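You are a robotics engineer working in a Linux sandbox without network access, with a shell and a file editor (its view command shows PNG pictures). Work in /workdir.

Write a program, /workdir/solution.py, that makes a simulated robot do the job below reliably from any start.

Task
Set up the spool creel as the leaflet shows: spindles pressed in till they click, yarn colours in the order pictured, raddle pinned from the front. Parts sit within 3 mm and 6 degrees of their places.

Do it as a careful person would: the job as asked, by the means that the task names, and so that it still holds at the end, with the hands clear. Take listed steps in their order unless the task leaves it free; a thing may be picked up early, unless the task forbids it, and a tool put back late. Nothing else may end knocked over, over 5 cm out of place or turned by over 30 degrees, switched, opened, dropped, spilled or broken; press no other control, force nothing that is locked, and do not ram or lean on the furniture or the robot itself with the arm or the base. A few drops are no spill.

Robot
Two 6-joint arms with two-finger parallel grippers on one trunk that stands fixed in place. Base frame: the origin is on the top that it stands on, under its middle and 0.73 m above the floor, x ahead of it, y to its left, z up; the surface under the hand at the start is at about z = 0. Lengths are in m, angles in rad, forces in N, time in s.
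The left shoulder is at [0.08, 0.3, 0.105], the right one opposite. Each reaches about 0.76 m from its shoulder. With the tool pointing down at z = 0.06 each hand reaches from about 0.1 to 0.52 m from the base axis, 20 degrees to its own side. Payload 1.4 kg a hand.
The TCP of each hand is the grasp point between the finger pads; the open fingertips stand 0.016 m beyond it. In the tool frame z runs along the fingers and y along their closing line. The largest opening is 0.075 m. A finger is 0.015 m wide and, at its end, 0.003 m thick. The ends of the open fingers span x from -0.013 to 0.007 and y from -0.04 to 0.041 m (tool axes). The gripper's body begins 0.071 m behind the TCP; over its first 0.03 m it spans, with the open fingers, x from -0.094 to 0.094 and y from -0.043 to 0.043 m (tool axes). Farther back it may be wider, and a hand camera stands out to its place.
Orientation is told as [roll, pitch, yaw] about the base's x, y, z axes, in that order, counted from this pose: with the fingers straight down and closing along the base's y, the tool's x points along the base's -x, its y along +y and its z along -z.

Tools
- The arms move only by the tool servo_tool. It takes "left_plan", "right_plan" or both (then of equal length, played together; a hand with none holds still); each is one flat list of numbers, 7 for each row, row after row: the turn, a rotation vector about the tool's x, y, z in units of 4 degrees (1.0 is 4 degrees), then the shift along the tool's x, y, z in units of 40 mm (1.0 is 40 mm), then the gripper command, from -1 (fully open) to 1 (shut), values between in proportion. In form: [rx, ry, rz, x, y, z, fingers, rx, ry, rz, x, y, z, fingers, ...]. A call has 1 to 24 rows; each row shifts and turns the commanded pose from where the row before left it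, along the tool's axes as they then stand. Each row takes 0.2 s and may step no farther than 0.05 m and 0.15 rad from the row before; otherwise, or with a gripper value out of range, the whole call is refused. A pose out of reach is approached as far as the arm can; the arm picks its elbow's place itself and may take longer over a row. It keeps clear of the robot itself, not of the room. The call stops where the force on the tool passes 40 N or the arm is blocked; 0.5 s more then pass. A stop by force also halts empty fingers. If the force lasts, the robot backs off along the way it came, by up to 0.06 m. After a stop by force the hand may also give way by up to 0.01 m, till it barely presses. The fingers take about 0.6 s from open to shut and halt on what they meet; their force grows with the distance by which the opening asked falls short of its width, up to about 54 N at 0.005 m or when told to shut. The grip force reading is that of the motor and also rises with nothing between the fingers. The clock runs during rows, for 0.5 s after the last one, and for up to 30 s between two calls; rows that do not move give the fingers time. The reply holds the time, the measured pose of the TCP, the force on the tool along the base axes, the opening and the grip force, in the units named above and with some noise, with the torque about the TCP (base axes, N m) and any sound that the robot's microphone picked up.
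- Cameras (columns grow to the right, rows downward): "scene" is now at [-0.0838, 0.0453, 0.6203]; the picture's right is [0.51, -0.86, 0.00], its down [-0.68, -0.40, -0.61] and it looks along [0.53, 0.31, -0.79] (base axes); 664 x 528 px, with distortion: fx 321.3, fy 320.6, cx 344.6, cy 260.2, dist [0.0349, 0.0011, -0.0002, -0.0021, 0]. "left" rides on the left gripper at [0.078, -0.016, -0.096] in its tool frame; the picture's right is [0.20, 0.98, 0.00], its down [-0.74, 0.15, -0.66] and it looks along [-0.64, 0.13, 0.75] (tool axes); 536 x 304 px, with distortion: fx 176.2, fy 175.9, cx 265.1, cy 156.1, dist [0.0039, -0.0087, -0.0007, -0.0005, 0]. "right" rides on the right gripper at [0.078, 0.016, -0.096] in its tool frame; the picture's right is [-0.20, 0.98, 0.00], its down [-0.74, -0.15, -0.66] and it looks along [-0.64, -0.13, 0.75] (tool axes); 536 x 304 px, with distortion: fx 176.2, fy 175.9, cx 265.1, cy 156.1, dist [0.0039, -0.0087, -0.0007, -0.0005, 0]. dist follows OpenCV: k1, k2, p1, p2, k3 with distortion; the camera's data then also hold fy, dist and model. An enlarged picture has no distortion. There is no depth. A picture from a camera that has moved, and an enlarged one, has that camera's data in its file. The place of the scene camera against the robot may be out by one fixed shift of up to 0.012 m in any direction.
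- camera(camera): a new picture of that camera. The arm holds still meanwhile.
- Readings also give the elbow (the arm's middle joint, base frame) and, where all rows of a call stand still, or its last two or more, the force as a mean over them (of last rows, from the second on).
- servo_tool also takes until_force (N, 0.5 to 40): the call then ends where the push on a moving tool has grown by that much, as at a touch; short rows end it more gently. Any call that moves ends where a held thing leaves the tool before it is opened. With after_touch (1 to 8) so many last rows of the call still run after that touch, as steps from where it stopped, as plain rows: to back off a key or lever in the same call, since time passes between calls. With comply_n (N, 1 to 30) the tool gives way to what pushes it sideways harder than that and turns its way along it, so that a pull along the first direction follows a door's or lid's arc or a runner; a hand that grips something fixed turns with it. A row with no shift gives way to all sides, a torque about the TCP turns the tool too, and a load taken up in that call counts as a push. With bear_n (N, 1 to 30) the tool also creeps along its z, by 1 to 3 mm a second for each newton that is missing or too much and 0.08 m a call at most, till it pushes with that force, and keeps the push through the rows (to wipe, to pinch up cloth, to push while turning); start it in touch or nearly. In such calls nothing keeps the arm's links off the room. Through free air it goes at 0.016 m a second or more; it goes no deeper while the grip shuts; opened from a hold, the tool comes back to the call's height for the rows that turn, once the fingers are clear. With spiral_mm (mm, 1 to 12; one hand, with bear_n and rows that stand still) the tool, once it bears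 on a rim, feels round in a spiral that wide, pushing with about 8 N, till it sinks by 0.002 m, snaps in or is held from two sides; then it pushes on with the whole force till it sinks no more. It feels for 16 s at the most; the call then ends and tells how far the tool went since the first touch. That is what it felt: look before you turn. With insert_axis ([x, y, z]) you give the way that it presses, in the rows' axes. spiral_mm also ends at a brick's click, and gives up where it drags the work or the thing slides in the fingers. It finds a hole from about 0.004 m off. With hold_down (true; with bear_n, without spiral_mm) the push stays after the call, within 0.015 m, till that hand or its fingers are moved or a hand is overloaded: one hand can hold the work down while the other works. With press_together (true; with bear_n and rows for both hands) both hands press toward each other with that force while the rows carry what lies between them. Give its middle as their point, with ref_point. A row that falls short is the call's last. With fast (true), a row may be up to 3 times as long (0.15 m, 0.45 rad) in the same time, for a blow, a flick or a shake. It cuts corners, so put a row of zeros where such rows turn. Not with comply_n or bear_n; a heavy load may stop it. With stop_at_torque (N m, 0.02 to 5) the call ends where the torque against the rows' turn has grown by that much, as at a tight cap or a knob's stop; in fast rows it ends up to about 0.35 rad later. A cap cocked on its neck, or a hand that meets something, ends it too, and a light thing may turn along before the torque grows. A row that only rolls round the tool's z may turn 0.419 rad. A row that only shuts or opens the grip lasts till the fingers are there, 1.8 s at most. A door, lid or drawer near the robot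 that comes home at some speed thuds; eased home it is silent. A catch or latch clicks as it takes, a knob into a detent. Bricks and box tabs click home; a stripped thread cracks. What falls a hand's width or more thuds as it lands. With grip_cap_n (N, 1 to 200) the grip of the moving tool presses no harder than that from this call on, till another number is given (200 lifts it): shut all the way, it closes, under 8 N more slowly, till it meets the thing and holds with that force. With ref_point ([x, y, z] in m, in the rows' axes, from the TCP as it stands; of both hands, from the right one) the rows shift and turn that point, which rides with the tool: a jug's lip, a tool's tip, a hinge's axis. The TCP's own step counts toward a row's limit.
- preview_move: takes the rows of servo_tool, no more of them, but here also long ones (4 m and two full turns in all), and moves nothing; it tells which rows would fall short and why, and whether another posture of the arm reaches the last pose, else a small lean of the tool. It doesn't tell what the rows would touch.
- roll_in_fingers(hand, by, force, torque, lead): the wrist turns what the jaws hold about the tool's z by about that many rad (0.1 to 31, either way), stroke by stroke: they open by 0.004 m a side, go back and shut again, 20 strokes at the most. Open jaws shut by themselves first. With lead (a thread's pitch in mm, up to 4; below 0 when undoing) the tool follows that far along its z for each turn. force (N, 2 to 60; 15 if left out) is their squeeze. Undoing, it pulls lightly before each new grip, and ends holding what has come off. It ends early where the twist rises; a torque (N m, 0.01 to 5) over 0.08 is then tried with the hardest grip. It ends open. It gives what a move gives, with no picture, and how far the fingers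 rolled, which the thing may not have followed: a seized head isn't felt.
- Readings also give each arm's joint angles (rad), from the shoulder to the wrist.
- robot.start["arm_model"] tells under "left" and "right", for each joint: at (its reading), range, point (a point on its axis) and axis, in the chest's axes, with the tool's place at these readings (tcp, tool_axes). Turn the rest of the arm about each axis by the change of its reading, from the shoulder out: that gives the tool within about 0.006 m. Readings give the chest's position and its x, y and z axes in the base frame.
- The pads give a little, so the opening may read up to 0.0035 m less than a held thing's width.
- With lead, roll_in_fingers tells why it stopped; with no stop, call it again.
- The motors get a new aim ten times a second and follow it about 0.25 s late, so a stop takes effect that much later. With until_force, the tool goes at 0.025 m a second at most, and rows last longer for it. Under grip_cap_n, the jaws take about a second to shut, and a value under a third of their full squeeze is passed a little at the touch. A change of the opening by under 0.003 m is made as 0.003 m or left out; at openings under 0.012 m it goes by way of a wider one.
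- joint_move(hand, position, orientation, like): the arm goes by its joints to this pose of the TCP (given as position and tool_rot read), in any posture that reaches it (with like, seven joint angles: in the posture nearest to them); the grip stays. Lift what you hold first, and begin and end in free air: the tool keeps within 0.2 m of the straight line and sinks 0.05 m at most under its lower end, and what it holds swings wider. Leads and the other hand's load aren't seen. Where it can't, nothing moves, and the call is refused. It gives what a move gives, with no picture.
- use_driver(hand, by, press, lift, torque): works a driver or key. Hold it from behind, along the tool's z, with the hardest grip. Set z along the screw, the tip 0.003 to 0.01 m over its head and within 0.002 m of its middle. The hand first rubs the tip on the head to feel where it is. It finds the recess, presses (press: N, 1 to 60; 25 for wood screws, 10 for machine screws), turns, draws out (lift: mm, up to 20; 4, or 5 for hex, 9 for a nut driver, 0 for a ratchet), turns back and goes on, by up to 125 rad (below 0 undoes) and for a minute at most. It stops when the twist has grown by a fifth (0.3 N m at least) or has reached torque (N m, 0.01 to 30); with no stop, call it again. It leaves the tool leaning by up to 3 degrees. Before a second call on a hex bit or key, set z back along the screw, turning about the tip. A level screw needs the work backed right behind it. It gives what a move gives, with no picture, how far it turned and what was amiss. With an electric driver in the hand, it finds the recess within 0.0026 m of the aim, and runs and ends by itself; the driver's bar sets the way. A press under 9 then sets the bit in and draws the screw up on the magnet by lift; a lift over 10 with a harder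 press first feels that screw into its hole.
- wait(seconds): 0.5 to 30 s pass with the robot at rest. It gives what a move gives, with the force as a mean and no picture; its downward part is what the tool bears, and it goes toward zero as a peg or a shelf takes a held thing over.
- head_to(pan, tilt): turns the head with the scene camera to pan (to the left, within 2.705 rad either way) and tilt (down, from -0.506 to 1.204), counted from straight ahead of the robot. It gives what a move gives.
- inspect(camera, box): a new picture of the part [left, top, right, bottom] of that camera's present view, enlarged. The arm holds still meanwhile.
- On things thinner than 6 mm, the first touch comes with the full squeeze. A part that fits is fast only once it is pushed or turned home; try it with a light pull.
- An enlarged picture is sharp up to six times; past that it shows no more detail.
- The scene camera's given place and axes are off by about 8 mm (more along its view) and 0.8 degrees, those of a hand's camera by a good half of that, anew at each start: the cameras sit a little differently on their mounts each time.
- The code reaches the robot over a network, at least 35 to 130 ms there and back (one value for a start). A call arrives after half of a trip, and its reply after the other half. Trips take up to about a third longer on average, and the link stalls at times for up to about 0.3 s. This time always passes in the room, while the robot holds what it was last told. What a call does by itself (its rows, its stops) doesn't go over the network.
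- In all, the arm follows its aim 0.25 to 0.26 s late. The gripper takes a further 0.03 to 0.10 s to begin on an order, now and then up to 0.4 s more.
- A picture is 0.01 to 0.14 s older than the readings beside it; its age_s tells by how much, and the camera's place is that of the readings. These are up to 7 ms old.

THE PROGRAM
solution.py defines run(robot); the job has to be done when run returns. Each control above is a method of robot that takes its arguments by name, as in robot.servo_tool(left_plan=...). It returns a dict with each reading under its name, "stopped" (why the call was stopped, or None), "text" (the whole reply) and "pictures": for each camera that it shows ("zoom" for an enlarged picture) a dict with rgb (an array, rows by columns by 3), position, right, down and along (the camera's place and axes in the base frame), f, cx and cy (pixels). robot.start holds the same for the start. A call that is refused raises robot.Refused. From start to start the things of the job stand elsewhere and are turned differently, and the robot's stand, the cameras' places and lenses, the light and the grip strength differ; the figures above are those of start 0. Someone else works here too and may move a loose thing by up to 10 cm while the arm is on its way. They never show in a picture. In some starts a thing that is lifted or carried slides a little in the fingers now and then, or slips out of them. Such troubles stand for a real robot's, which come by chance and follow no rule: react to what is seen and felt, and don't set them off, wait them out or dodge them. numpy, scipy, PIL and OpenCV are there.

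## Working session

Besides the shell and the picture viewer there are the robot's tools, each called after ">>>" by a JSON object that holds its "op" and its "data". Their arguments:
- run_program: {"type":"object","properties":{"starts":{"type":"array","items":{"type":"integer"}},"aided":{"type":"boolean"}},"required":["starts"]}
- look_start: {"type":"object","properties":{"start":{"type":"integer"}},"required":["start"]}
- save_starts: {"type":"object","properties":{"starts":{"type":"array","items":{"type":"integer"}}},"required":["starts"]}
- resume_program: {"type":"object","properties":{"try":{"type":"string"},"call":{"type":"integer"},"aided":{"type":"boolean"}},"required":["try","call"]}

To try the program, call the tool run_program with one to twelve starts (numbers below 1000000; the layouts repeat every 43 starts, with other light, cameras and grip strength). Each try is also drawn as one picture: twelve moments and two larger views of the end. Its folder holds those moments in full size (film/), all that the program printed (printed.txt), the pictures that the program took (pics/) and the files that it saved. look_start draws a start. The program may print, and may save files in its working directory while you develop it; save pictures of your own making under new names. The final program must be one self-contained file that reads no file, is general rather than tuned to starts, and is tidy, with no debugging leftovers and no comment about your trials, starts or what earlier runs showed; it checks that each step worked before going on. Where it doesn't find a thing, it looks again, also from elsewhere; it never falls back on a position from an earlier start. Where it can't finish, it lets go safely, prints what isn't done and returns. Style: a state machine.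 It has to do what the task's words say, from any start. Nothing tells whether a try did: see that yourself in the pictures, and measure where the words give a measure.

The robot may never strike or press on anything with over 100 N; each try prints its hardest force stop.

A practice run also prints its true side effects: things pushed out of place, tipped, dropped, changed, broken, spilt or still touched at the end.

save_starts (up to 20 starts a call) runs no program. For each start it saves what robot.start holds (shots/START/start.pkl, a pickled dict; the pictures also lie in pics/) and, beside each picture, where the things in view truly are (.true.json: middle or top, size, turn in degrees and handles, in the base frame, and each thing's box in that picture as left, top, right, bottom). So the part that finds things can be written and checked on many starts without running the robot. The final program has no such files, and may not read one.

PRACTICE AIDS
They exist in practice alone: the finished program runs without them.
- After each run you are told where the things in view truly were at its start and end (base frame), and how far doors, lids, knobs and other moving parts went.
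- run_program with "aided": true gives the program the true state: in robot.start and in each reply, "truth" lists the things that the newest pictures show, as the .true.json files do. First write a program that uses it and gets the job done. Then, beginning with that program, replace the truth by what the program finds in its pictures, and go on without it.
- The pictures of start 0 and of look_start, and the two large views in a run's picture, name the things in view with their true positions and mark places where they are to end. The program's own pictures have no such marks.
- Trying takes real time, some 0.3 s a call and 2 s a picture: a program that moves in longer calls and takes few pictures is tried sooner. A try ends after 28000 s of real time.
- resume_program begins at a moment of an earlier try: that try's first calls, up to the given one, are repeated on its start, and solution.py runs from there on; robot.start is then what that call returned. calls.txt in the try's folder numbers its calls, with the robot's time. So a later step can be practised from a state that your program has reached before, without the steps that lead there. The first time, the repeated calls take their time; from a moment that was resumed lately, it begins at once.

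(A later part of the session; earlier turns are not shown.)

View /workdir/view/a.png

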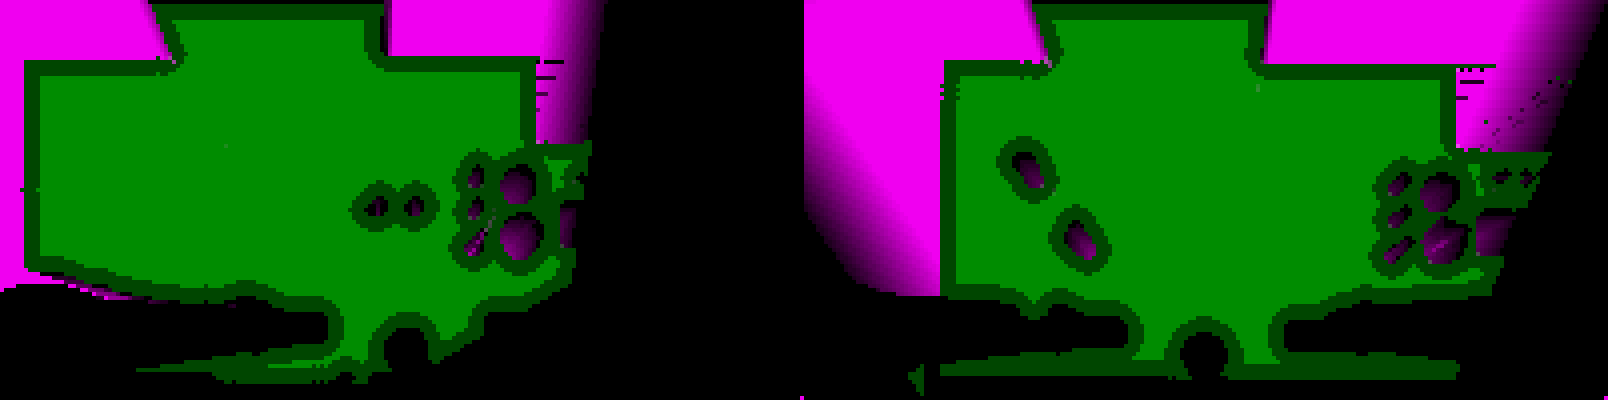

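>>> {"op": "run_program", "data": {"starts": [1,2,6,15,17,36,39,28,41,57], "aided": true}}

```text
start 1: the program ran to its end; ended at 1062 s after 793 calls; force stops 0; side effects: none; picture: runs/050_start1/film.png
truly, at the start (base frame, m): blue warp spool middle [0.269, 0.616, 0.034], turned -89.0 degrees; orange warp spool middle [0.051, 0.518, 0.034], turned 61.0 degrees; cream warp spool middle [0.372, 0.621, 0.034], turned -70.0 degrees; green warp spool middle [0.042, 0.651, 0.034], turned -163.0 degrees; yellow warp spool middle [0.155, 0.558, 0.034], turned -98.0 degrees; red warp spool middle [0.321, 0.522, 0.034], turned 85.0 degrees; forked post middle [0.126, 0.035, 0.043], turned -140.0 degrees; forked post middle [0.252, -0.169, 0.043], turned 3.0 degrees; raddle middle [0.385, 0.35, 0.025], turned -91.0 degrees; locking pin middle [0.196, -0.043, 0.028], turned -90.0 degrees; locking pin middle [0.196, -0.097, 0.028], turned -90.0 degrees; spool spindle middle [0.313, 0.08, 0.057], turned -90.0 degrees; spool spindle middle [0.313, 0.01, 0.057], turned -90.0 degrees; spool spindle middle [0.313, -0.06, 0.057], turned -90.0 degrees; spool spindle middle [0.383, 0.08, 0.057], turned -90.0 degrees; spool spindle middle [0.383, 0.01, 0.057], turned -90.0 degrees
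truly, at the end (base frame, m): blue warp spool middle [0.315, 0.435, 0.07], turned -102.0 degrees; cream warp spool middle [0.317, 0.335, 0.07], turned -99.0 degrees; green warp spool middle [0.258, 0.285, 0.07], turned 123.0 degrees; yellow warp spool middle [0.316, 0.235, 0.07], turned 173.0 degrees; red warp spool middle [0.259, 0.185, 0.07], turned -5.0 degrees; forked post middle [0.126, 0.035, 0.043], turned -140.0 degrees; forked post middle [0.252, -0.169, 0.043], turned 3.0 degrees; raddle middle [0.385, 0.35, 0.025], turned -91.0 degrees; locking pin middle [0.196, -0.043, 0.028], turned -90.0 degrees; locking pin middle [0.196, -0.097, 0.028], turned -90.0 degrees; spool spindle middle [0.258, 0.385, 0.063], turned 0.0 degrees; spool spindle middle [0.316, 0.435, 0.063], turned -45.0 degrees; spool spindle middle [0.258, 0.285, 0.063], turned -15.0 degrees; spool spindle middle [0.258, 0.185, 0.063], turned -75.0 degrees; purple warp spool middle [0.183, 0.63, 0.034], turned -90.0 degrees
Setback in 'search': no part for the orange spool is to be found
Setback in 'search': no part for the orange spool is to be found
Not done: orange spool, left post, right post, raddle, left pin, right pin

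start 2: the program ran to its end; ended at 1238 s after 950 calls; force stops 0; side effects: none; picture: runs/050_start2/film.png
truly, at the start (base frame, m): blue warp spool middle [0.332, 0.536, 0.034], turned -97.0 degrees; orange warp spool middle [0.123, 0.431, 0.034], turned -171.0 degrees; cream warp spool middle [0.486, 0.511, 0.034], turned -75.0 degrees; green warp spool middle [0.22, 0.622, 0.034], turned -14.0 degrees; yellow warp spool middle [0.337, 0.427, 0.034], turned -102.0 degrees; red warp spool middle [0.405, 0.5, 0.034], turned -107.0 degrees; forked post middle [0.575, -0.084, 0.043], turned 162.0 degrees; forked post middle [0.331, 0.01, 0.015], turned -65.0 degrees; raddle middle [0.458, 0.21, 0.027], turned -90.0 degrees; locking pin middle [0.246, -0.143, 0.028], turned -90.0 degrees; locking pin middle [0.246, -0.197, 0.028], turned -90.0 degrees; spool spindle middle [0.363, -0.02, 0.057], turned -90.0 degrees; spool spindle middle [0.363, -0.09, 0.057], turned -90.0 degrees; spool spindle middle [0.363, -0.16, 0.057], turned -90.0 degrees; spool spindle middle [0.433, -0.02, 0.057], turned -90.0 degrees; spool spindle middle [0.433, -0.09, 0.057], turned -90.0 degrees
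truly, at the end (base frame, m): blue warp spool middle [0.365, 0.335, 0.07], turned -158.0 degrees; orange warp spool middle [0.309, 0.285, 0.07], turned -126.0 degrees; cream warp spool middle [0.366, 0.235, 0.07], turned -121.0 degrees; green warp spool middle [0.308, 0.185, 0.07], turned -105.0 degrees; yellow warp spool middle [0.366, 0.135, 0.07], turned -163.0 degrees; red warp spool middle [0.309, 0.085, 0.07], turned 177.0 degrees; forked post middle [0.246, 0.345, 0.051], turned -90.0 degrees; forked post middle [0.246, 0.075, 0.051], turned -90.0 degrees; raddle middle [0.246, 0.21, 0.085], turned -90.0 degrees; locking pin middle [0.239, 0.345, 0.081], turned -90.0 degrees; locking pin middle [0.24, 0.075, 0.081], turned 80.0 degrees; spool spindle middle [0.366, 0.335, 0.063], turned -44.0 degrees; spool spindle middle [0.366, 0.135, 0.063], turned -75.0 degrees; spool spindle middle [0.308, 0.185, 0.063], turned -60.0 degrees; spool spindle middle [0.366, 0.235, 0.063], turned -59.0 degrees; spool spindle middle [0.308, 0.285, 0.063], turned -46.0 degrees
The creel is set up.

start 6: the program ran to its end; ended at 1628 s after 1124 calls; force stops 0; side effects: none; picture: runs/050_start6/film.png
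truly, at the start (base frame, m): blue warp spool middle [0.284, 0.538, 0.034], turned -69.0 degrees; orange warp spool middle [0.191, 0.442, 0.034], turned -104.0 degrees; cream warp spool middle [0.4, 0.521, 0.034], turned -70.0 degrees; green warp spool middle [0.129, 0.6, 0.034], turned -86.0 degrees; yellow warp spool middle [0.295, 0.453, 0.034], turned 155.0 degrees; red warp spool middle [0.391, 0.435, 0.034], turned -105.0 degrees; forked post middle [0.136, 0.137, 0.043], turned -94.0 degrees; forked post middle [0.046, 0.11, 0.043], turned 20.0 degrees; raddle middle [0.382, 0.207, 0.025], turned -92.0 degrees; locking pin middle [0.196, -0.143, 0.028], turned -90.0 degrees; locking pin middle [0.196, -0.197, 0.028], turned -90.0 degrees; spool spindle middle [0.313, -0.02, 0.057], turned -90.0 degrees; spool spindle middle [0.313, -0.09, 0.057], turned -90.0 degrees; spool spindle middle [0.313, -0.16, 0.057], turned -90.0 degrees; spool spindle middle [0.383, -0.02, 0.057], turned -90.0 degrees; spool spindle middle [0.383, -0.09, 0.057], turned -90.0 degrees
truly, at the end (base frame, m): blue warp spool middle [0.323, 0.373, 0.07], turned -132.0 degrees; orange warp spool middle [0.264, 0.324, 0.07], turned -158.0 degrees; cream warp spool middle [0.322, 0.273, 0.07], turned -130.0 degrees; green warp spool middle [0.262, 0.224, 0.07], turned 141.0 degrees; yellow warp spool middle [0.319, 0.174, 0.07], turned 94.0 degrees; red warp spool middle [0.261, 0.125, 0.07], turned -168.0 degrees; forked post middle [0.203, 0.386, 0.051], turned 88.0 degrees; forked post middle [0.199, 0.116, 0.051], turned 89.0 degrees; raddle middle [0.201, 0.251, 0.085], turned 89.0 degrees; locking pin middle [0.192, 0.116, 0.081], turned -89.0 degrees; locking pin middle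 [0.196, 0.386, 0.081], turned -92.0 degrees; spool spindle middle [0.323, 0.374, 0.063], turned -30.0 degrees; spool spindle middle [0.32, 0.174, 0.063], turned -61.0 degrees; spool spindle middle [0.262, 0.225, 0.063], turned -45.0 degrees; spool spindle middle [0.321, 0.274, 0.063], turned -61.0 degrees; spool spindle middle [0.264, 0.325, 0.063], turned -16.0 degrees
Setback in 'carry': the arm was stopped on its way
Setback in 'free_part': no grasp gets a part to the left pin
Setback in 'make_room': the yellow spool is not where it was
The creel is set up.

start 15: the program ran to its end; ended at 1382 s after 1084 calls; force stops 0; side effects: none; picture: runs/050_start15/film.png
truly, at the start (base frame, m): blue warp spool middle [0.328, 0.436, 0.034], turned -33.0 degrees; cream warp spool middle [0.51, 0.432, 0.034], turned -72.0 degrees; green warp spool middle [0.233, 0.513, 0.034], turned -112.0 degrees; yellow warp spool middle [0.236, 0.355, 0.034], turned -110.0 degrees; red warp spool middle [0.409, 0.357, 0.034], turned -75.0 degrees; forked post middle [0.318, -0.083, 0.012], turned 116.0 degrees; forked post middle [0.32, -0.298, 0.043], turned -88.0 degrees; raddle middle [0.458, 0.11, 0.027], turned -90.0 degrees; locking pin middle [0.246, -0.243, 0.028], turned -90.0 degrees; locking pin middle [0.246, -0.297, 0.028], turned -90.0 degrees; spool spindle middle [0.363, -0.12, 0.057], turned -90.0 degrees; spool spindle middle [0.363, -0.19, 0.057], turned -90.0 degrees; spool spindle middle [0.363, -0.26, 0.057], turned -90.0 degrees; spool spindle middle [0.433, -0.12, 0.057], turned -90.0 degrees; spool spindle middle [0.433, -0.19, 0.057], turned -90.0 degrees; spool spindle middle [0.433, -0.26, 0.057], turned -90.0 degrees
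truly, at the end (base frame, m): blue warp spool middle [0.368, 0.246, 0.07], turned -123.0 degrees; orange warp spool middle [0.312, 0.194, 0.07], turned 151.0 degrees; cream warp spool middle [0.371, 0.145, 0.07], turned -100.0 degrees; green warp spool middle [0.314, 0.095, 0.07], turned 130.0 degrees; yellow warp spool middle [0.374, 0.046, 0.07], turned 160.0 degrees; red warp spool middle [0.318, -0.005, 0.07], turned -135.0 degrees; forked post middle [0.256, -0.017, 0.051], turned 91.0 degrees; forked post middle [0.249, 0.253, 0.051], turned 92.0 degrees; raddle middle [0.252, 0.118, 0.085], turned -88.0 degrees; locking pin middle [0.242, 0.253, 0.081], turned -87.0 degrees; locking pin middle [0.249, -0.018, 0.081], turned -87.0 degrees; spool spindle middle [0.369, 0.246, 0.063], turned -45.0 degrees; spool spindle middle [0.371, 0.146, 0.063], turned -59.0 degrees; spool spindle middle [0.315, 0.095, 0.063], turned -59.0 degrees; spool spindle middle [0.312, 0.195, 0.063], turned -45.0 degrees; spool spindle middle [0.317, -0.005, 0.063], turned -74.0 degrees
The creel is set up.

start 17: the program ran to its end; ended at 774 s after 612 calls; force stops 0; side effects: none; picture: runs/050_start17/film.png
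truly, at the start (base frame, m): blue warp spool middle [0.337, 0.482, 0.034], turned -101.0 degrees; cream warp spool middle [0.477, 0.497, 0.034], turned -107.0 degrees; green warp spool middle [0.224, 0.601, 0.034], turned -66.0 degrees; yellow warp spool middle [0.322, 0.384, 0.034], turned -88.0 degrees; red warp spool middle [0.426, 0.417, 0.034], turned 108.0 degrees; forked post middle [0.201, -0.08, 0.043], turned -31.0 degrees; forked post middle [0.029, -0.087, 0.043], turned 21.0 degrees; raddle middle [0.432, 0.123, 0.025], turned -88.0 degrees; locking pin middle [0.246, -0.193, 0.028], turned -90.0 degrees; locking pin middle [0.246, -0.247, 0.028], turned -90.0 degrees; spool spindle middle [0.363, -0.07, 0.057], turned -90.0 degrees; spool spindle middle [0.363, -0.14, 0.057], turned -90.0 degrees; spool spindle middle [0.363, -0.21, 0.057], turned -90.0 degrees; spool spindle middle [0.433, -0.07, 0.057], turned -90.0 degrees; spool spindle middle [0.433, -0.14, 0.057], turned -90.0 degrees; spool spindle middle [0.433, -0.21, 0.057], turned -90.0 degrees
truly, at the end (base frame, m): blue warp spool middle [0.365, 0.285, 0.07], turned 168.0 degrees; orange warp spool middle [0.308, 0.236, 0.07], turned 136.0 degrees; cream warp spool middle [0.367, 0.184, 0.07], turned -136.0 degrees; green warp spool middle [0.308, 0.135, 0.07], turned -156.0 degrees; yellow warp spool middle [0.366, 0.085, 0.07], turned -162.0 degrees; red warp spool middle [0.309, 0.034, 0.07], turned 48.0 degrees; forked post middle [0.246, 0.295, 0.051], turned 91.0 degrees; forked post middle [0.029, -0.087, 0.043], turned 21.0 degrees; raddle middle [0.432, 0.123, 0.025], turned -88.0 degrees; locking pin middle [0.246, -0.193, 0.028], turned -90.0 degrees; locking pin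 middle [0.246, -0.247, 0.028], turned -90.0 degrees; spool spindle middle [0.366, 0.285, 0.063], turned -31.0 degrees; spool spindle middle [0.366, 0.085, 0.063], turned -60.0 degrees; spool spindle middle [0.308, 0.235, 0.063], turned -30.0 degrees; spool spindle middle [0.366, 0.185, 0.063], turned -75.0 degrees; spool spindle middle [0.308, 0.135, 0.063], turned -75.0 degrees
Setback in 'free_part': no grasp gets a part to the right post
Setback in 'free_part': no grasp gets a part to the right post
Setback in 'free_part': no grasp gets a part to the right post
Setback in 'free_part': no grasp gets a part to the right post
Setback in 'free_part': no grasp gets a part to the right post
Setback in 'free_part': no grasp gets a part to the right post
Setback in 'free_part': no grasp gets a part to the right post
Setback in 'free_part': no grasp gets a part to the right post
Setback in 'free_part': no grasp gets a part to the right post
Not done: right post, raddle, left pin, right pin

start 36: the program ran to its end; ended at 939 s after 745 calls; force stops 9, the hardest at 58 N; side effects: bw spindle tipped; bw spindle was pushed out of place; picture: runs/050_start36/film.png
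truly, at the start (base frame, m): blue warp spool middle [0.305, 0.681, 0.034], turned -81.0 degrees; orange warp spool middle [0.138, 0.5, 0.034], turned 71.0 degrees; cream warp spool middle [0.398, 0.685, 0.034], turned -103.0 degrees; green warp spool middle [0.136, 0.639, 0.034], turned -75.0 degrees; yellow warp spool middle [0.275, 0.593, 0.034], turned 94.0 degrees; red warp spool middle [0.385, 0.613, 0.034], turned -101.0 degrees; forked post middle [0.38, -0.092, 0.043], turned -66.0 degrees; forked post middle [0.141, 0.039, 0.012], turned 37.0 degrees; raddle middle [0.458, 0.36, 0.027], turned -90.0 degrees; locking pin middle [0.246, 0.007, 0.028], turned -90.0 degrees; locking pin middle [0.246, -0.047, 0.028], turned -90.0 degrees; spool spindle middle [0.363, 0.13, 0.057], turned -90.0 degrees; spool spindle middle [0.363, 0.06, 0.057], turned -90.0 degrees; spool spindle middle [0.363, -0.01, 0.057], turned -90.0 degrees; spool spindle middle [0.433, 0.13, 0.057], turned -90.0 degrees; spool spindle middle [0.433, 0.06, 0.057], turned -90.0 degrees
truly, at the end (base frame, m): blue warp spool middle [0.367, 0.485, 0.07], turned -80.0 degrees; orange warp spool middle [0.309, 0.435, 0.07], turned 27.0 degrees; cream warp spool middle [0.366, 0.386, 0.07], turned -177.0 degrees; green warp spool middle [0.307, 0.335, 0.07], turned -149.0 degrees; yellow warp spool middle [0.366, 0.285, 0.07], turned 35.0 degrees; red warp spool middle [0.308, 0.235, 0.07], turned -145.0 degrees; forked post middle [0.246, 0.495, 0.051], turned 90.0 degrees; forked post middle [0.168, -0.083, 0.012], turned 153.0 degrees; raddle middle [0.458, 0.36, 0.027], turned -90.0 degrees; locking pin middle [0.246, 0.007, 0.028], turned -90.0 degrees; locking pin middle [0.246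, -0.047, 0.028], turned -90.0 degrees; spool spindle middle [0.366, 0.285, 0.063], turned -75.0 degrees; spool spindle middle [0.308, 0.435, 0.063], turned -30.0 degrees; spool spindle middle [0.308, 0.335, 0.063], turned -30.0 degrees; spool spindle middle [0.366, 0.485, 0.063], turned -45.0 degrees; spool spindle middle [0.366, 0.385, 0.063], turned -60.0 degrees
Setback in 'grasp': the hand met something
Setback in 'grasp': the hand met something
Setback in 'grasp': the hand met something
Setback in 'grasp': the hand met something
Setback in 'grasp': the hand met something
Setback in 'grasp': the hand met something
Setback in 'grasp': the hand met something
Setback in 'grasp': the hand met something
Setback in 'grasp': the hand met something
Not done: right post, raddle, left pin, right pin

start 39: the program ran to its end; ended at 1335 s after 965 calls; force stops 0; side effects: none; picture: runs/050_start39/film.png
truly, at the start (base frame, m): blue warp spool middle [0.334, 0.691, 0.034], turned -95.0 degrees; orange warp spool middle [0.103, 0.492, 0.034], turned -64.0 degrees; cream warp spool middle [0.447, 0.682, 0.034], turned 175.0 degrees; green warp spool middle [0.129, 0.719, 0.034], turned -115.0 degrees; yellow warp spool middle [0.245, 0.611, 0.034], turned -108.0 degrees; red warp spool middle [0.478, 0.559, 0.034], turned -104.0 degrees; forked post middle [0.387, -0.107, 0.043], turned -24.0 degrees; forked post middle [0.099, 0.428, 0.043], turned -31.0 degrees; raddle middle [0.483, 0.361, 0.025], turned -88.0 degrees; locking pin middle [0.246, 0.007, 0.028], turned -90.0 degrees; locking pin middle [0.246, -0.047, 0.028], turned -90.0 degrees; spool spindle middle [0.363, 0.13, 0.057], turned -90.0 degrees; spool spindle middle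 [0.363, 0.06, 0.057], turned -90.0 degrees; spool spindle middle [0.363, -0.01, 0.057], turned -90.0 degrees; spool spindle middle [0.433, 0.13, 0.057], turned -90.0 degrees; spool spindle middle [0.433, 0.06, 0.057], turned -90.0 degrees
truly, at the end (base frame, m): blue warp spool middle [0.367, 0.485, 0.07], turned -156.0 degrees; orange warp spool middle [0.103, 0.492, 0.034], turned -64.0 degrees; cream warp spool middle [0.366, 0.385, 0.07], turned 145.0 degrees; green warp spool middle [0.309, 0.335, 0.07], turned 170.0 degrees; yellow warp spool middle [0.367, 0.286, 0.07], turned 162.0 degrees; red warp spool middle [0.308, 0.236, 0.07], turned -163.0 degrees; forked post middle [0.387, -0.107, 0.043], turned -24.0 degrees; forked post middle [0.099, 0.428, 0.043], turned -31.0 degrees; raddle middle [0.483, 0.361, 0.025], turned -88.0 degrees; locking pin middle [0.246, 0.007, 0.028], turned -90.0 degrees; locking pin middle [0.246, -0.047, 0.028], turned -90.0 degrees; spool spindle middle [0.308, 0.435, 0.063], turned -46.0 degrees; spool spindle middle [0.366, 0.385, 0.063], turned -29.0 degrees; spool spindle middle [0.366, 0.485, 0.063], turned -44.0 degrees; spool spindle middle [0.308, 0.235, 0.063], turned -59.0 degrees; spool spindle middle [0.308, 0.335, 0.063], turned -61.0 degrees
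Setback in 'reach': the cream spool is not where it was
Setback in 'reach': the cream spool is not where it was
Setback in 'reach': the cream spool is not where it was
Setback in 'reach': the cream spool is not where it was
Setback in 'reach': the cream spool is not where it was
Setback in 'insert': the yellow spool doesn't go in
Setback in 'search': no part for the orange spool is to be found
Setback in 'search': no part for the orange spool is to be found
Not done: orange spool, left post, right post, raddle, left pin, right pin

start 28: the program ran to its end; ended at 1119 s after 892 calls; force stops 0; side effects: none; picture: runs/050_start28/film.png
truly, at the start (base frame, m): blue warp spool middle [0.333, 0.686, 0.034], turned -105.0 degrees; orange warp spool middle [0.111, 0.484, 0.034], turned -95.0 degrees; cream warp spool middle [0.43, 0.666, 0.034], turned -109.0 degrees; green warp spool middle [0.097, 0.616, 0.034], turned -59.0 degrees; yellow warp spool middle [0.336, 0.614, 0.034], turned -86.0 degrees; red warp spool middle [0.448, 0.596, 0.034], turned 12.0 degrees; forked post middle [0.31, -0.078, 0.043], turned 179.0 degrees; forked post middle [0.484, 0.132, 0.043], turned -88.0 degrees; raddle middle [0.42, 0.361, 0.025], turned -91.0 degrees; locking pin middle [0.246, 0.007, 0.028], turned -90.0 degrees; locking pin middle [0.246, -0.047, 0.028], turned -90.0 degrees; spool spindle middle [0.363, 0.13, 0.057], turned -90.0 degrees; spool spindle middle [0.363, 0.06, 0.057], turned -90.0 degrees; spool spindle middle [0.363, -0.01, 0.057], turned -90.0 degrees; spool spindle middle [0.433, 0.13, 0.057], turned -90.0 degrees; spool spindle middle [0.433, 0.06, 0.057], turned -90.0 degrees
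truly, at the end (base frame, m): blue warp spool middle [0.366, 0.484, 0.07], turned -165.0 degrees; orange warp spool middle [0.309, 0.435, 0.07], turned -155.0 degrees; cream warp spool middle [0.366, 0.385, 0.07], turned 176.0 degrees; green warp spool middle [0.307, 0.335, 0.07], turned -149.0 degrees; yellow warp spool middle [0.366, 0.285, 0.07], turned -131.0 degrees; red warp spool middle [0.307, 0.235, 0.07], turned -3.0 degrees; forked post middle [0.246, 0.495, 0.051], turned -90.0 degrees; forked post middle [0.246, 0.225, 0.051], turned -90.0 degrees; raddle middle [0.246, 0.36, 0.085], turned 90.0 degrees; locking pin middle [0.239, 0.225, 0.081], turned -89.0 degrees; locking pin middle [0.239, 0.494, 0.081], turned -90.0 degrees; spool spindle middle [0.366, 0.485, 0.063], turned -31.0 degrees; spool spindle middle [0.366, 0.385, 0.063], turned -45.0 degrees; spool spindle middle [0.366, 0.285, 0.063], turned -44.0 degrees; spool spindle middle [0.308, 0.235, 0.063], turned -75.0 degrees; spool spindle middle [0.308, 0.435, 0.063], turned -45.0 degrees
The creel is set up.

start 41: the program ran to its end; ended at 1472 s after 1125 calls; force stops 0; side effects: none; picture: runs/050_start41/film.png
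truly, at the start (base frame, m): blue warp spool middle [0.306, 0.542, 0.034], turned -100.0 degrees; orange warp spool middle [0.169, 0.439, 0.034], turned -95.0 degrees; cream warp spool middle [0.467, 0.539, 0.034], turned -91.0 degrees; green warp spool middle [0.15, 0.563, 0.034], turned 125.0 degrees; yellow warp spool middle [0.277, 0.438, 0.034], turned -89.0 degrees; red warp spool middle [0.425, 0.457, 0.034], turned -77.0 degrees; forked post middle [0.127, 0.017, 0.043], turned -5.0 degrees; forked post middle [0.43, -0.229, 0.043], turned -79.0 degrees; raddle middle [0.428, 0.171, 0.025], turned -92.0 degrees; locking pin middle [0.246, -0.143, 0.028], turned -90.0 degrees; locking pin middle [0.246, -0.197, 0.028], turned -90.0 degrees; spool spindle middle [0.363, -0.02, 0.057], turned -90.0 degrees; spool spindle middle [0.363, -0.09, 0.057], turned -90.0 degrees; spool spindle middle [0.363, -0.16, 0.057], turned -90.0 degrees; spool spindle middle [0.433, -0.02, 0.057], turned -90.0 degrees; spool spindle middle [0.433, -0.09, 0.057], turned -90.0 degrees
truly, at the end (base frame, m): blue warp spool middle [0.366, 0.335, 0.07], turned -130.0 degrees; orange warp spool middle [0.307, 0.286, 0.07], turned 176.0 degrees; cream warp spool middle [0.366, 0.235, 0.07], turned -136.0 degrees; green warp spool middle [0.307, 0.186, 0.07], turned 35.0 degrees; yellow warp spool middle [0.366, 0.136, 0.07], turned -165.0 degrees; red warp spool middle [0.308, 0.086, 0.07], turned -136.0 degrees; forked post middle [0.246, 0.345, 0.051], turned 90.0 degrees; forked post middle [0.246, 0.075, 0.051], turned -90.0 degrees; raddle middle [0.246, 0.211, 0.085], turned -90.0 degrees; locking pin middle [0.239, 0.345, 0.081], turned -90.0 degrees; locking pin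 middle [0.239, 0.075, 0.081], turned -88.0 degrees; spool spindle middle [0.366, 0.335, 0.063], turned -28.0 degrees; spool spindle middle [0.366, 0.135, 0.063], turned -75.0 degrees; spool spindle middle [0.308, 0.185, 0.063], turned -45.0 degrees; spool spindle middle [0.366, 0.235, 0.063], turned -59.0 degrees; spool spindle middle [0.308, 0.285, 0.063], turned -45.0 degrees
Setback in 'grasp': the raddle is not where it was
Setback in 'search': no part for the raddle is to be found
The creel is set up.

start 57: the program ran to its end; ended at 325 s after 196 calls; force stops 0; side effects: none; picture: runs/050_start57/film.png
truly, at the start (base frame, m): blue warp spool middle [0.307, 0.676, 0.034], turned -103.0 degrees; orange warp spool middle [0.162, 0.534, 0.034], turned -99.0 degrees; cream warp spool middle [0.518, 0.632, 0.034], turned -68.0 degrees; green warp spool middle [0.253, 0.777, 0.034], turned -56.0 degrees; yellow warp spool middle [0.283, 0.574, 0.034], turned -92.0 degrees; red warp spool middle [0.395, 0.589, 0.034], turned -101.0 degrees; forked post middle [0.313, 0.025, 0.043], turned -122.0 degrees; forked post middle [0.309, 0.113, 0.043], turned -55.0 degrees; raddle middle [0.458, 0.36, 0.027], turned -90.0 degrees; locking pin middle [0.246, 0.007, 0.028], turned -90.0 degrees; locking pin middle [0.246, -0.047, 0.028], turned -90.0 degrees; spool spindle middle [0.363, 0.13, 0.057], turned -90.0 degrees; spool spindle middle [0.363, 0.06, 0.057], turned -90.0 degrees; spool spindle middle [0.363, -0.01, 0.057], turned -90.0 degrees; spool spindle middle [0.433, 0.13, 0.057], turned -90.0 degrees; spool spindle middle [0.433, 0.06, 0.057], turned -90.0 degrees
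truly, at the end (base frame, m): blue warp spool middle [0.307, 0.676, 0.034], turned -103.0 degrees; orange warp spool middle [0.162, 0.534, 0.034], turned -99.0 degrees; cream warp spool middle [0.518, 0.632, 0.034], turned -68.0 degrees; green warp spool middle [0.253, 0.777, 0.034], turned -56.0 degrees; yellow warp spool middle [0.283, 0.574, 0.034], turned -92.0 degrees; red warp spool middle [0.395, 0.589, 0.034], turned -101.0 degrees; forked post middle [0.313, 0.025, 0.043], turned -122.0 degrees; forked post middle [0.309, 0.113, 0.043], turned -55.0 degrees; raddle middle [0.458, 0.36, 0.027], turned -90.0 degrees; locking pin middle [0.246, 0.007, 0.028], turned -90.0 degrees; locking pin middle [0.246, -0.047, 0.028], turned -90.0 degrees; spool spindle middle [0.363, 0.13, 0.057], turned -90.0 degrees; spool spindle middle [0.363, 0.06, 0.057], turned -90.0 degrees; spool spindle middle [0.363, -0.01, 0.057], turned -90.0 degrees; spool spindle middle [0.366, 0.385, 0.063], turned -60.0 degrees; spool spindle middle [0.366, 0.285, 0.063], turned -75.0 degrees
Setback in 'reach': the spindle is not where it was
Setback in 'free_part': no grasp gets a part to the spindle 4
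Setback in 'free_part': no grasp gets a part to the spindle 6
Setback in 'free_part': no grasp gets a part to the spindle 1
Setback in 'free_part': no grasp gets a part to the spindle 4
Setback in 'free_part': no grasp gets a part to the spindle 6
Setback in 'free_part': no grasp gets a part to the spindle 1
Setback in 'free_part': no grasp gets a part to the spindle 4
Setback in 'free_part': no grasp gets a part to the spindle 6
Setback in 'free_part': no grasp gets a part to the spindle 1
Setback in 'free_part': no grasp gets a part to the spindle 4
Setback in 'free_part': no grasp gets a part to the spindle 6
Setback in 'free_part': no grasp gets a part to the spindle 1
Setback in 'free_part': no grasp gets a part to the spindle 4
Setback in 'free_part': no grasp gets a part to the spindle 6
Setback in 'free_part': no grasp gets a part to the spindle 1
Setback in 'free_part': no grasp gets a part to the spindle 4
Setback in 'free_part': no grasp gets a part to the spindle 6
Setback in 'free_part': no grasp gets a part to the spindle 1
Setback in 'free_part': no grasp gets a part to the spindle 4
Setback in 'free_part': no grasp gets a part to the spindle 6
Setback in 'free_part': no grasp gets a part to the spindle 1
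Setback in 'free_part': no grasp gets a part to the spindle 4
Setback in 'free_part': no grasp gets a part to the spindle 6
Setback in 'free_part': no grasp gets a part to the spindle 1
Not done: spindle 1, spindle 4, spindle 6, blue spool, cream spool, yellow spool, orange spool, green spool, red spool, left post, right post, raddle, left pin, right pin
```

```bash
cd /workdir; rm -rf runs/050*/pics; cat rg.sh; for s in 1 39; do echo == $s; grep -a -E "FOUND|found\?|STATE (search|look_round)|SETBACK" runs/050_start$s/out.txt | grep -a -i -E "spool|STATE|SETB" | cut -c1-110 | head -50; ls runs/050_start$s/mos*.png | wc -l; done
```

```text
#!/bin/bash
# rg.sh RUNDIR from to [width] [regex]
awk -v a=$2 -v b=$3 '{n=substr($1,2)+0; if(n>=a&&n<=b)print}' /workdir/runs/$1/out.txt | grep -v sweep | grep -E "${5:-.}" | cut -c1-${4:-200}
== 1
[18 22s] FOUND blue spool 0.88 [266. 615.  34.] yaw 0  
[18 22s] FOUND red spool 0.86 [320. 523.  34.] yaw 0  
[18 22s] FOUND yellow spool 0.81 [153. 558.  34.] yaw 0  
[18 22s] FOUND purple spool 0.87 [181. 629.  34.] yaw 0  
[18 22s] FOUND pink spool 0.79 [270. 704.  34.] yaw 0  
[18 22s] FOUND cream spool 0.73 [370. 622.  34.] yaw 0  
[18 22s]    found? cream spool 0.46 [ 361. -323.   22.] yaw 54 lying 
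[18 22s] STATE look_round cpu 45 wall 232 mem 309
[32 74s]    found? green spool 0.60 [ 19. 673.  34.] yaw 0  
[32 74s] STATE look_round cpu 48 wall 269 mem 309
[48 106s]    found? cream spool 0.48 [ 366. -342.   22.] yaw -17 lying 
[48 106s] STATE look_round cpu 53 wall 299 mem 309
[48 106s] STATE look_round cpu 53 wall 299 mem 309
[396 506s] STATE search cpu 68 wall 873 mem 309
[409 515s]    found? spool 0.00 [316. 436.  70.] yaw 1  in base
[409 515s] FOUND cream spool 0.78 [370. 623.  34.] yaw 0  
[409 515s]    found? cream spool 0.46 [ 361. -323.   22.] yaw 51 lying 
[492 617s] STATE search cpu 79 wall 1028 mem 309
[505 629s]    found? spool 0.00 [318. 236.  70.] yaw 1  in base
[505 629s]    found? cream spool 0.61 [233. 954.  22.] yaw -1 lying 
[511 639s]    found? spool 0.00 [318. 236.  70.] yaw 1  in base
[511 639s] FOUND green spool 0.81 [ 38. 650.  34.] yaw 0  
[511 639s]    found? spool 0.00 [ 39. 650.  34.] yaw 0  
[517 645s]    found? spool 0.00 [318. 236.  70.] yaw 1  in base
[517 645s] FOUND red spool 0.63 [313. 492.  46.] yaw -34 lying 
[523 653s]    found? spool 0.00 [318. 236.  70.] yaw 1  in base
[523 653s]    found? cream spool 0.42 [301. 923.  22.] yaw -179 lying 
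[529 659s]    found? spool 0.00 [318. 236.  70.] yaw 1  in base
[529 659s]    found? cream spool 0.25 [416. 419.  22.] yaw 90 lying 
[535 665s]    found? spool 0.00 [318. 236.  70.] yaw 1  in base
[535 665s] FOUND cream spool 0.77 [352. 294.  46.] yaw 94 lying 
[588 766s] SETBACK search no part for the orange spool is to be found
[677 876s] STATE search cpu 105 wall 1359 mem 335
[791 1053s] SETBACK search no part for the orange spool is to be found
30
== 39
[18 22s] FOUND red spool 0.90 [480. 564.  34.] yaw 0  
[18 22s] FOUND blue spool 0.89 [336. 697.  34.] yaw 0  
[18 22s] FOUND yellow spool 0.87 [247. 619.  34.] yaw 0  
[18 22s] FOUND purple spool 0.87 [236. 687.  34.] yaw 0  
[18 22s] FOUND pink spool 0.80 [326. 761.  34.] yaw 0  
[18 22s] FOUND cream spool 0.75 [450. 688.  34.] yaw 0  
[18 22s] FOUND cream spool 0.63 [202. 979.  22.] yaw 180 lying 
[18 22s] STATE look_round cpu 45 wall 226 mem 316
[32 73s] FOUND green spool 0.85 [132. 728.  34.] yaw 0  
[32 73s]    found? spool 0.00 [132. 728.  34.] yaw 0  
[32 73s] STATE look_round cpu 49 wall 268 mem 316
[47 103s] FOUND cream spool 0.75 [397. -10.  22.] yaw 129 lying 
[47 103s] STATE look_round cpu 57 wall 302 mem 316
[55 122s] STATE look_round cpu 58 wall 316 mem 316
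[55 122s] STATE look_round cpu 58 wall 316 mem 316
[98 176s] SETBACK reach the cream spool is not where it was
[105 181s] FOUND cream spool 0.68 [402. 100.  22.] yaw -91 lying 
[155 240s] SETBACK reach the cream spool is not where it was
[161 244s] FOUND cream spool 0.72 [401. 122.  22.] yaw -90 lying 
[206 300s] SETBACK reach the cream spool is not where it was
[212 304s] FOUND cream spool 0.73 [402. 124.  22.] yaw -91 lying 
[215 310s] SETBACK reach the cream spool is not where it was
[221 313s] FOUND cream spool 0.73 [402. 124.  22.] yaw -91 lying 
[261 363s] SETBACK reach the cream spool is not where it was
[267 366s] FOUND cream spool 0.75 [402. 124.  22.] yaw 90 lying 
[565 695s] SETBACK insert the yellow spool doesn't go in
[625 758s] STATE search cpu 118 wall 1386 mem 316
[638 768s]    found? spool 0.00 [366. 292.  70.] yaw -0  in base
[638 768s] FOUND cream spool 0.70 [197. 982.  22.] yaw 179 lying 
[703 898s]    found? spool 0.00 [366. 292.  70.] yaw -0  in base
[703 898s]    found? cream spool 0.60 [204. 983.  22.] yaw 1 lying 
[711 915s]    found? spool 0.00 [366. 292.  70.] yaw -0  in base
[711 915s]    found? cream spool 0.51 [ 575. -385.   22.] yaw -32 lying 
[721 941s]    found? spool 0.00 [366. 292.  70.] yaw -0  in base
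[721 941s]    found? red spool 0.44 [ 271. -259.   22.] yaw -150 lying 
[732 969s]    found? spool 0.00 [366. 292.  70.] yaw -0  in base
[732 969s]    found? cream spool 0.25 [ -1. 364.  22.] yaw -90 lying 
[742 991s]    found? spool 0.00 [366. 292.  70.] yaw -0  in base
[742 991s]    found? cream spool 0.49 [327. 976.  22.] yaw -1 lying 
[748 997s]    found? spool 0.00 [366. 292.  70.] yaw -0  in base
[748 997s]    found? cream spool 0.01 [524. 622.  22.] yaw 40 lying 
[754 1003s]    found? spool 0.00 [366. 292.  70.] yaw -0  in base
[754 1003s]    found? cream spool 0.61 [746. 147.  22.] yaw 92 lying 
[754 1003s] SETBACK search no part for the orange spool is to be found
[841 1106s] STATE search cpu 179 wall 1850 mem 325
[853 1115s]    found? spool 0.00 [308. 242.  70.] yaw -0  in base
[853 1115s] FOUND cream spool 0.66 [203. 982.  22.] yaw 180 lying 
[862 1140s]    found? spool 0.00 [308. 242.  70.] yaw -0  in base
[862 1140s]    found? cream spool 0.54 [385. 354.  58.] yaw 0  
[872 1166s]    found? spool 0.00 [308. 242.  70.] yaw -0  in base
38
```

```bash
cd /workdir; wc -l src/*; ls runs | tail -15; df -h /workdir | tail -1; nproc; free -g | head -2
```

```text
   209 src/a_geom.py
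   131 src/b_body.py
   143 src/c_vision.py
   255 src/d_kit.py
   317 src/e_robot.py
   235 src/f_plan.py
   127 src/g_look.py
   241 src/h_find.py
     9 src/header.py
   132 src/i_seat.py
   280 src/j_skills.py
   484 src/k_job.py
  2563 total
048_start8
049_start0
049_start1
049_start43
049_start86
050_start1
050_start15
050_start17
050_start2
050_start28
050_start36
050_start39
050_start41
050_start57
050_start6
/dev/vda        252G   13G   69G  16% /
2
               total        used        free      shared  buff/cache   available
Mem:               3           0           3           0           0           3
```

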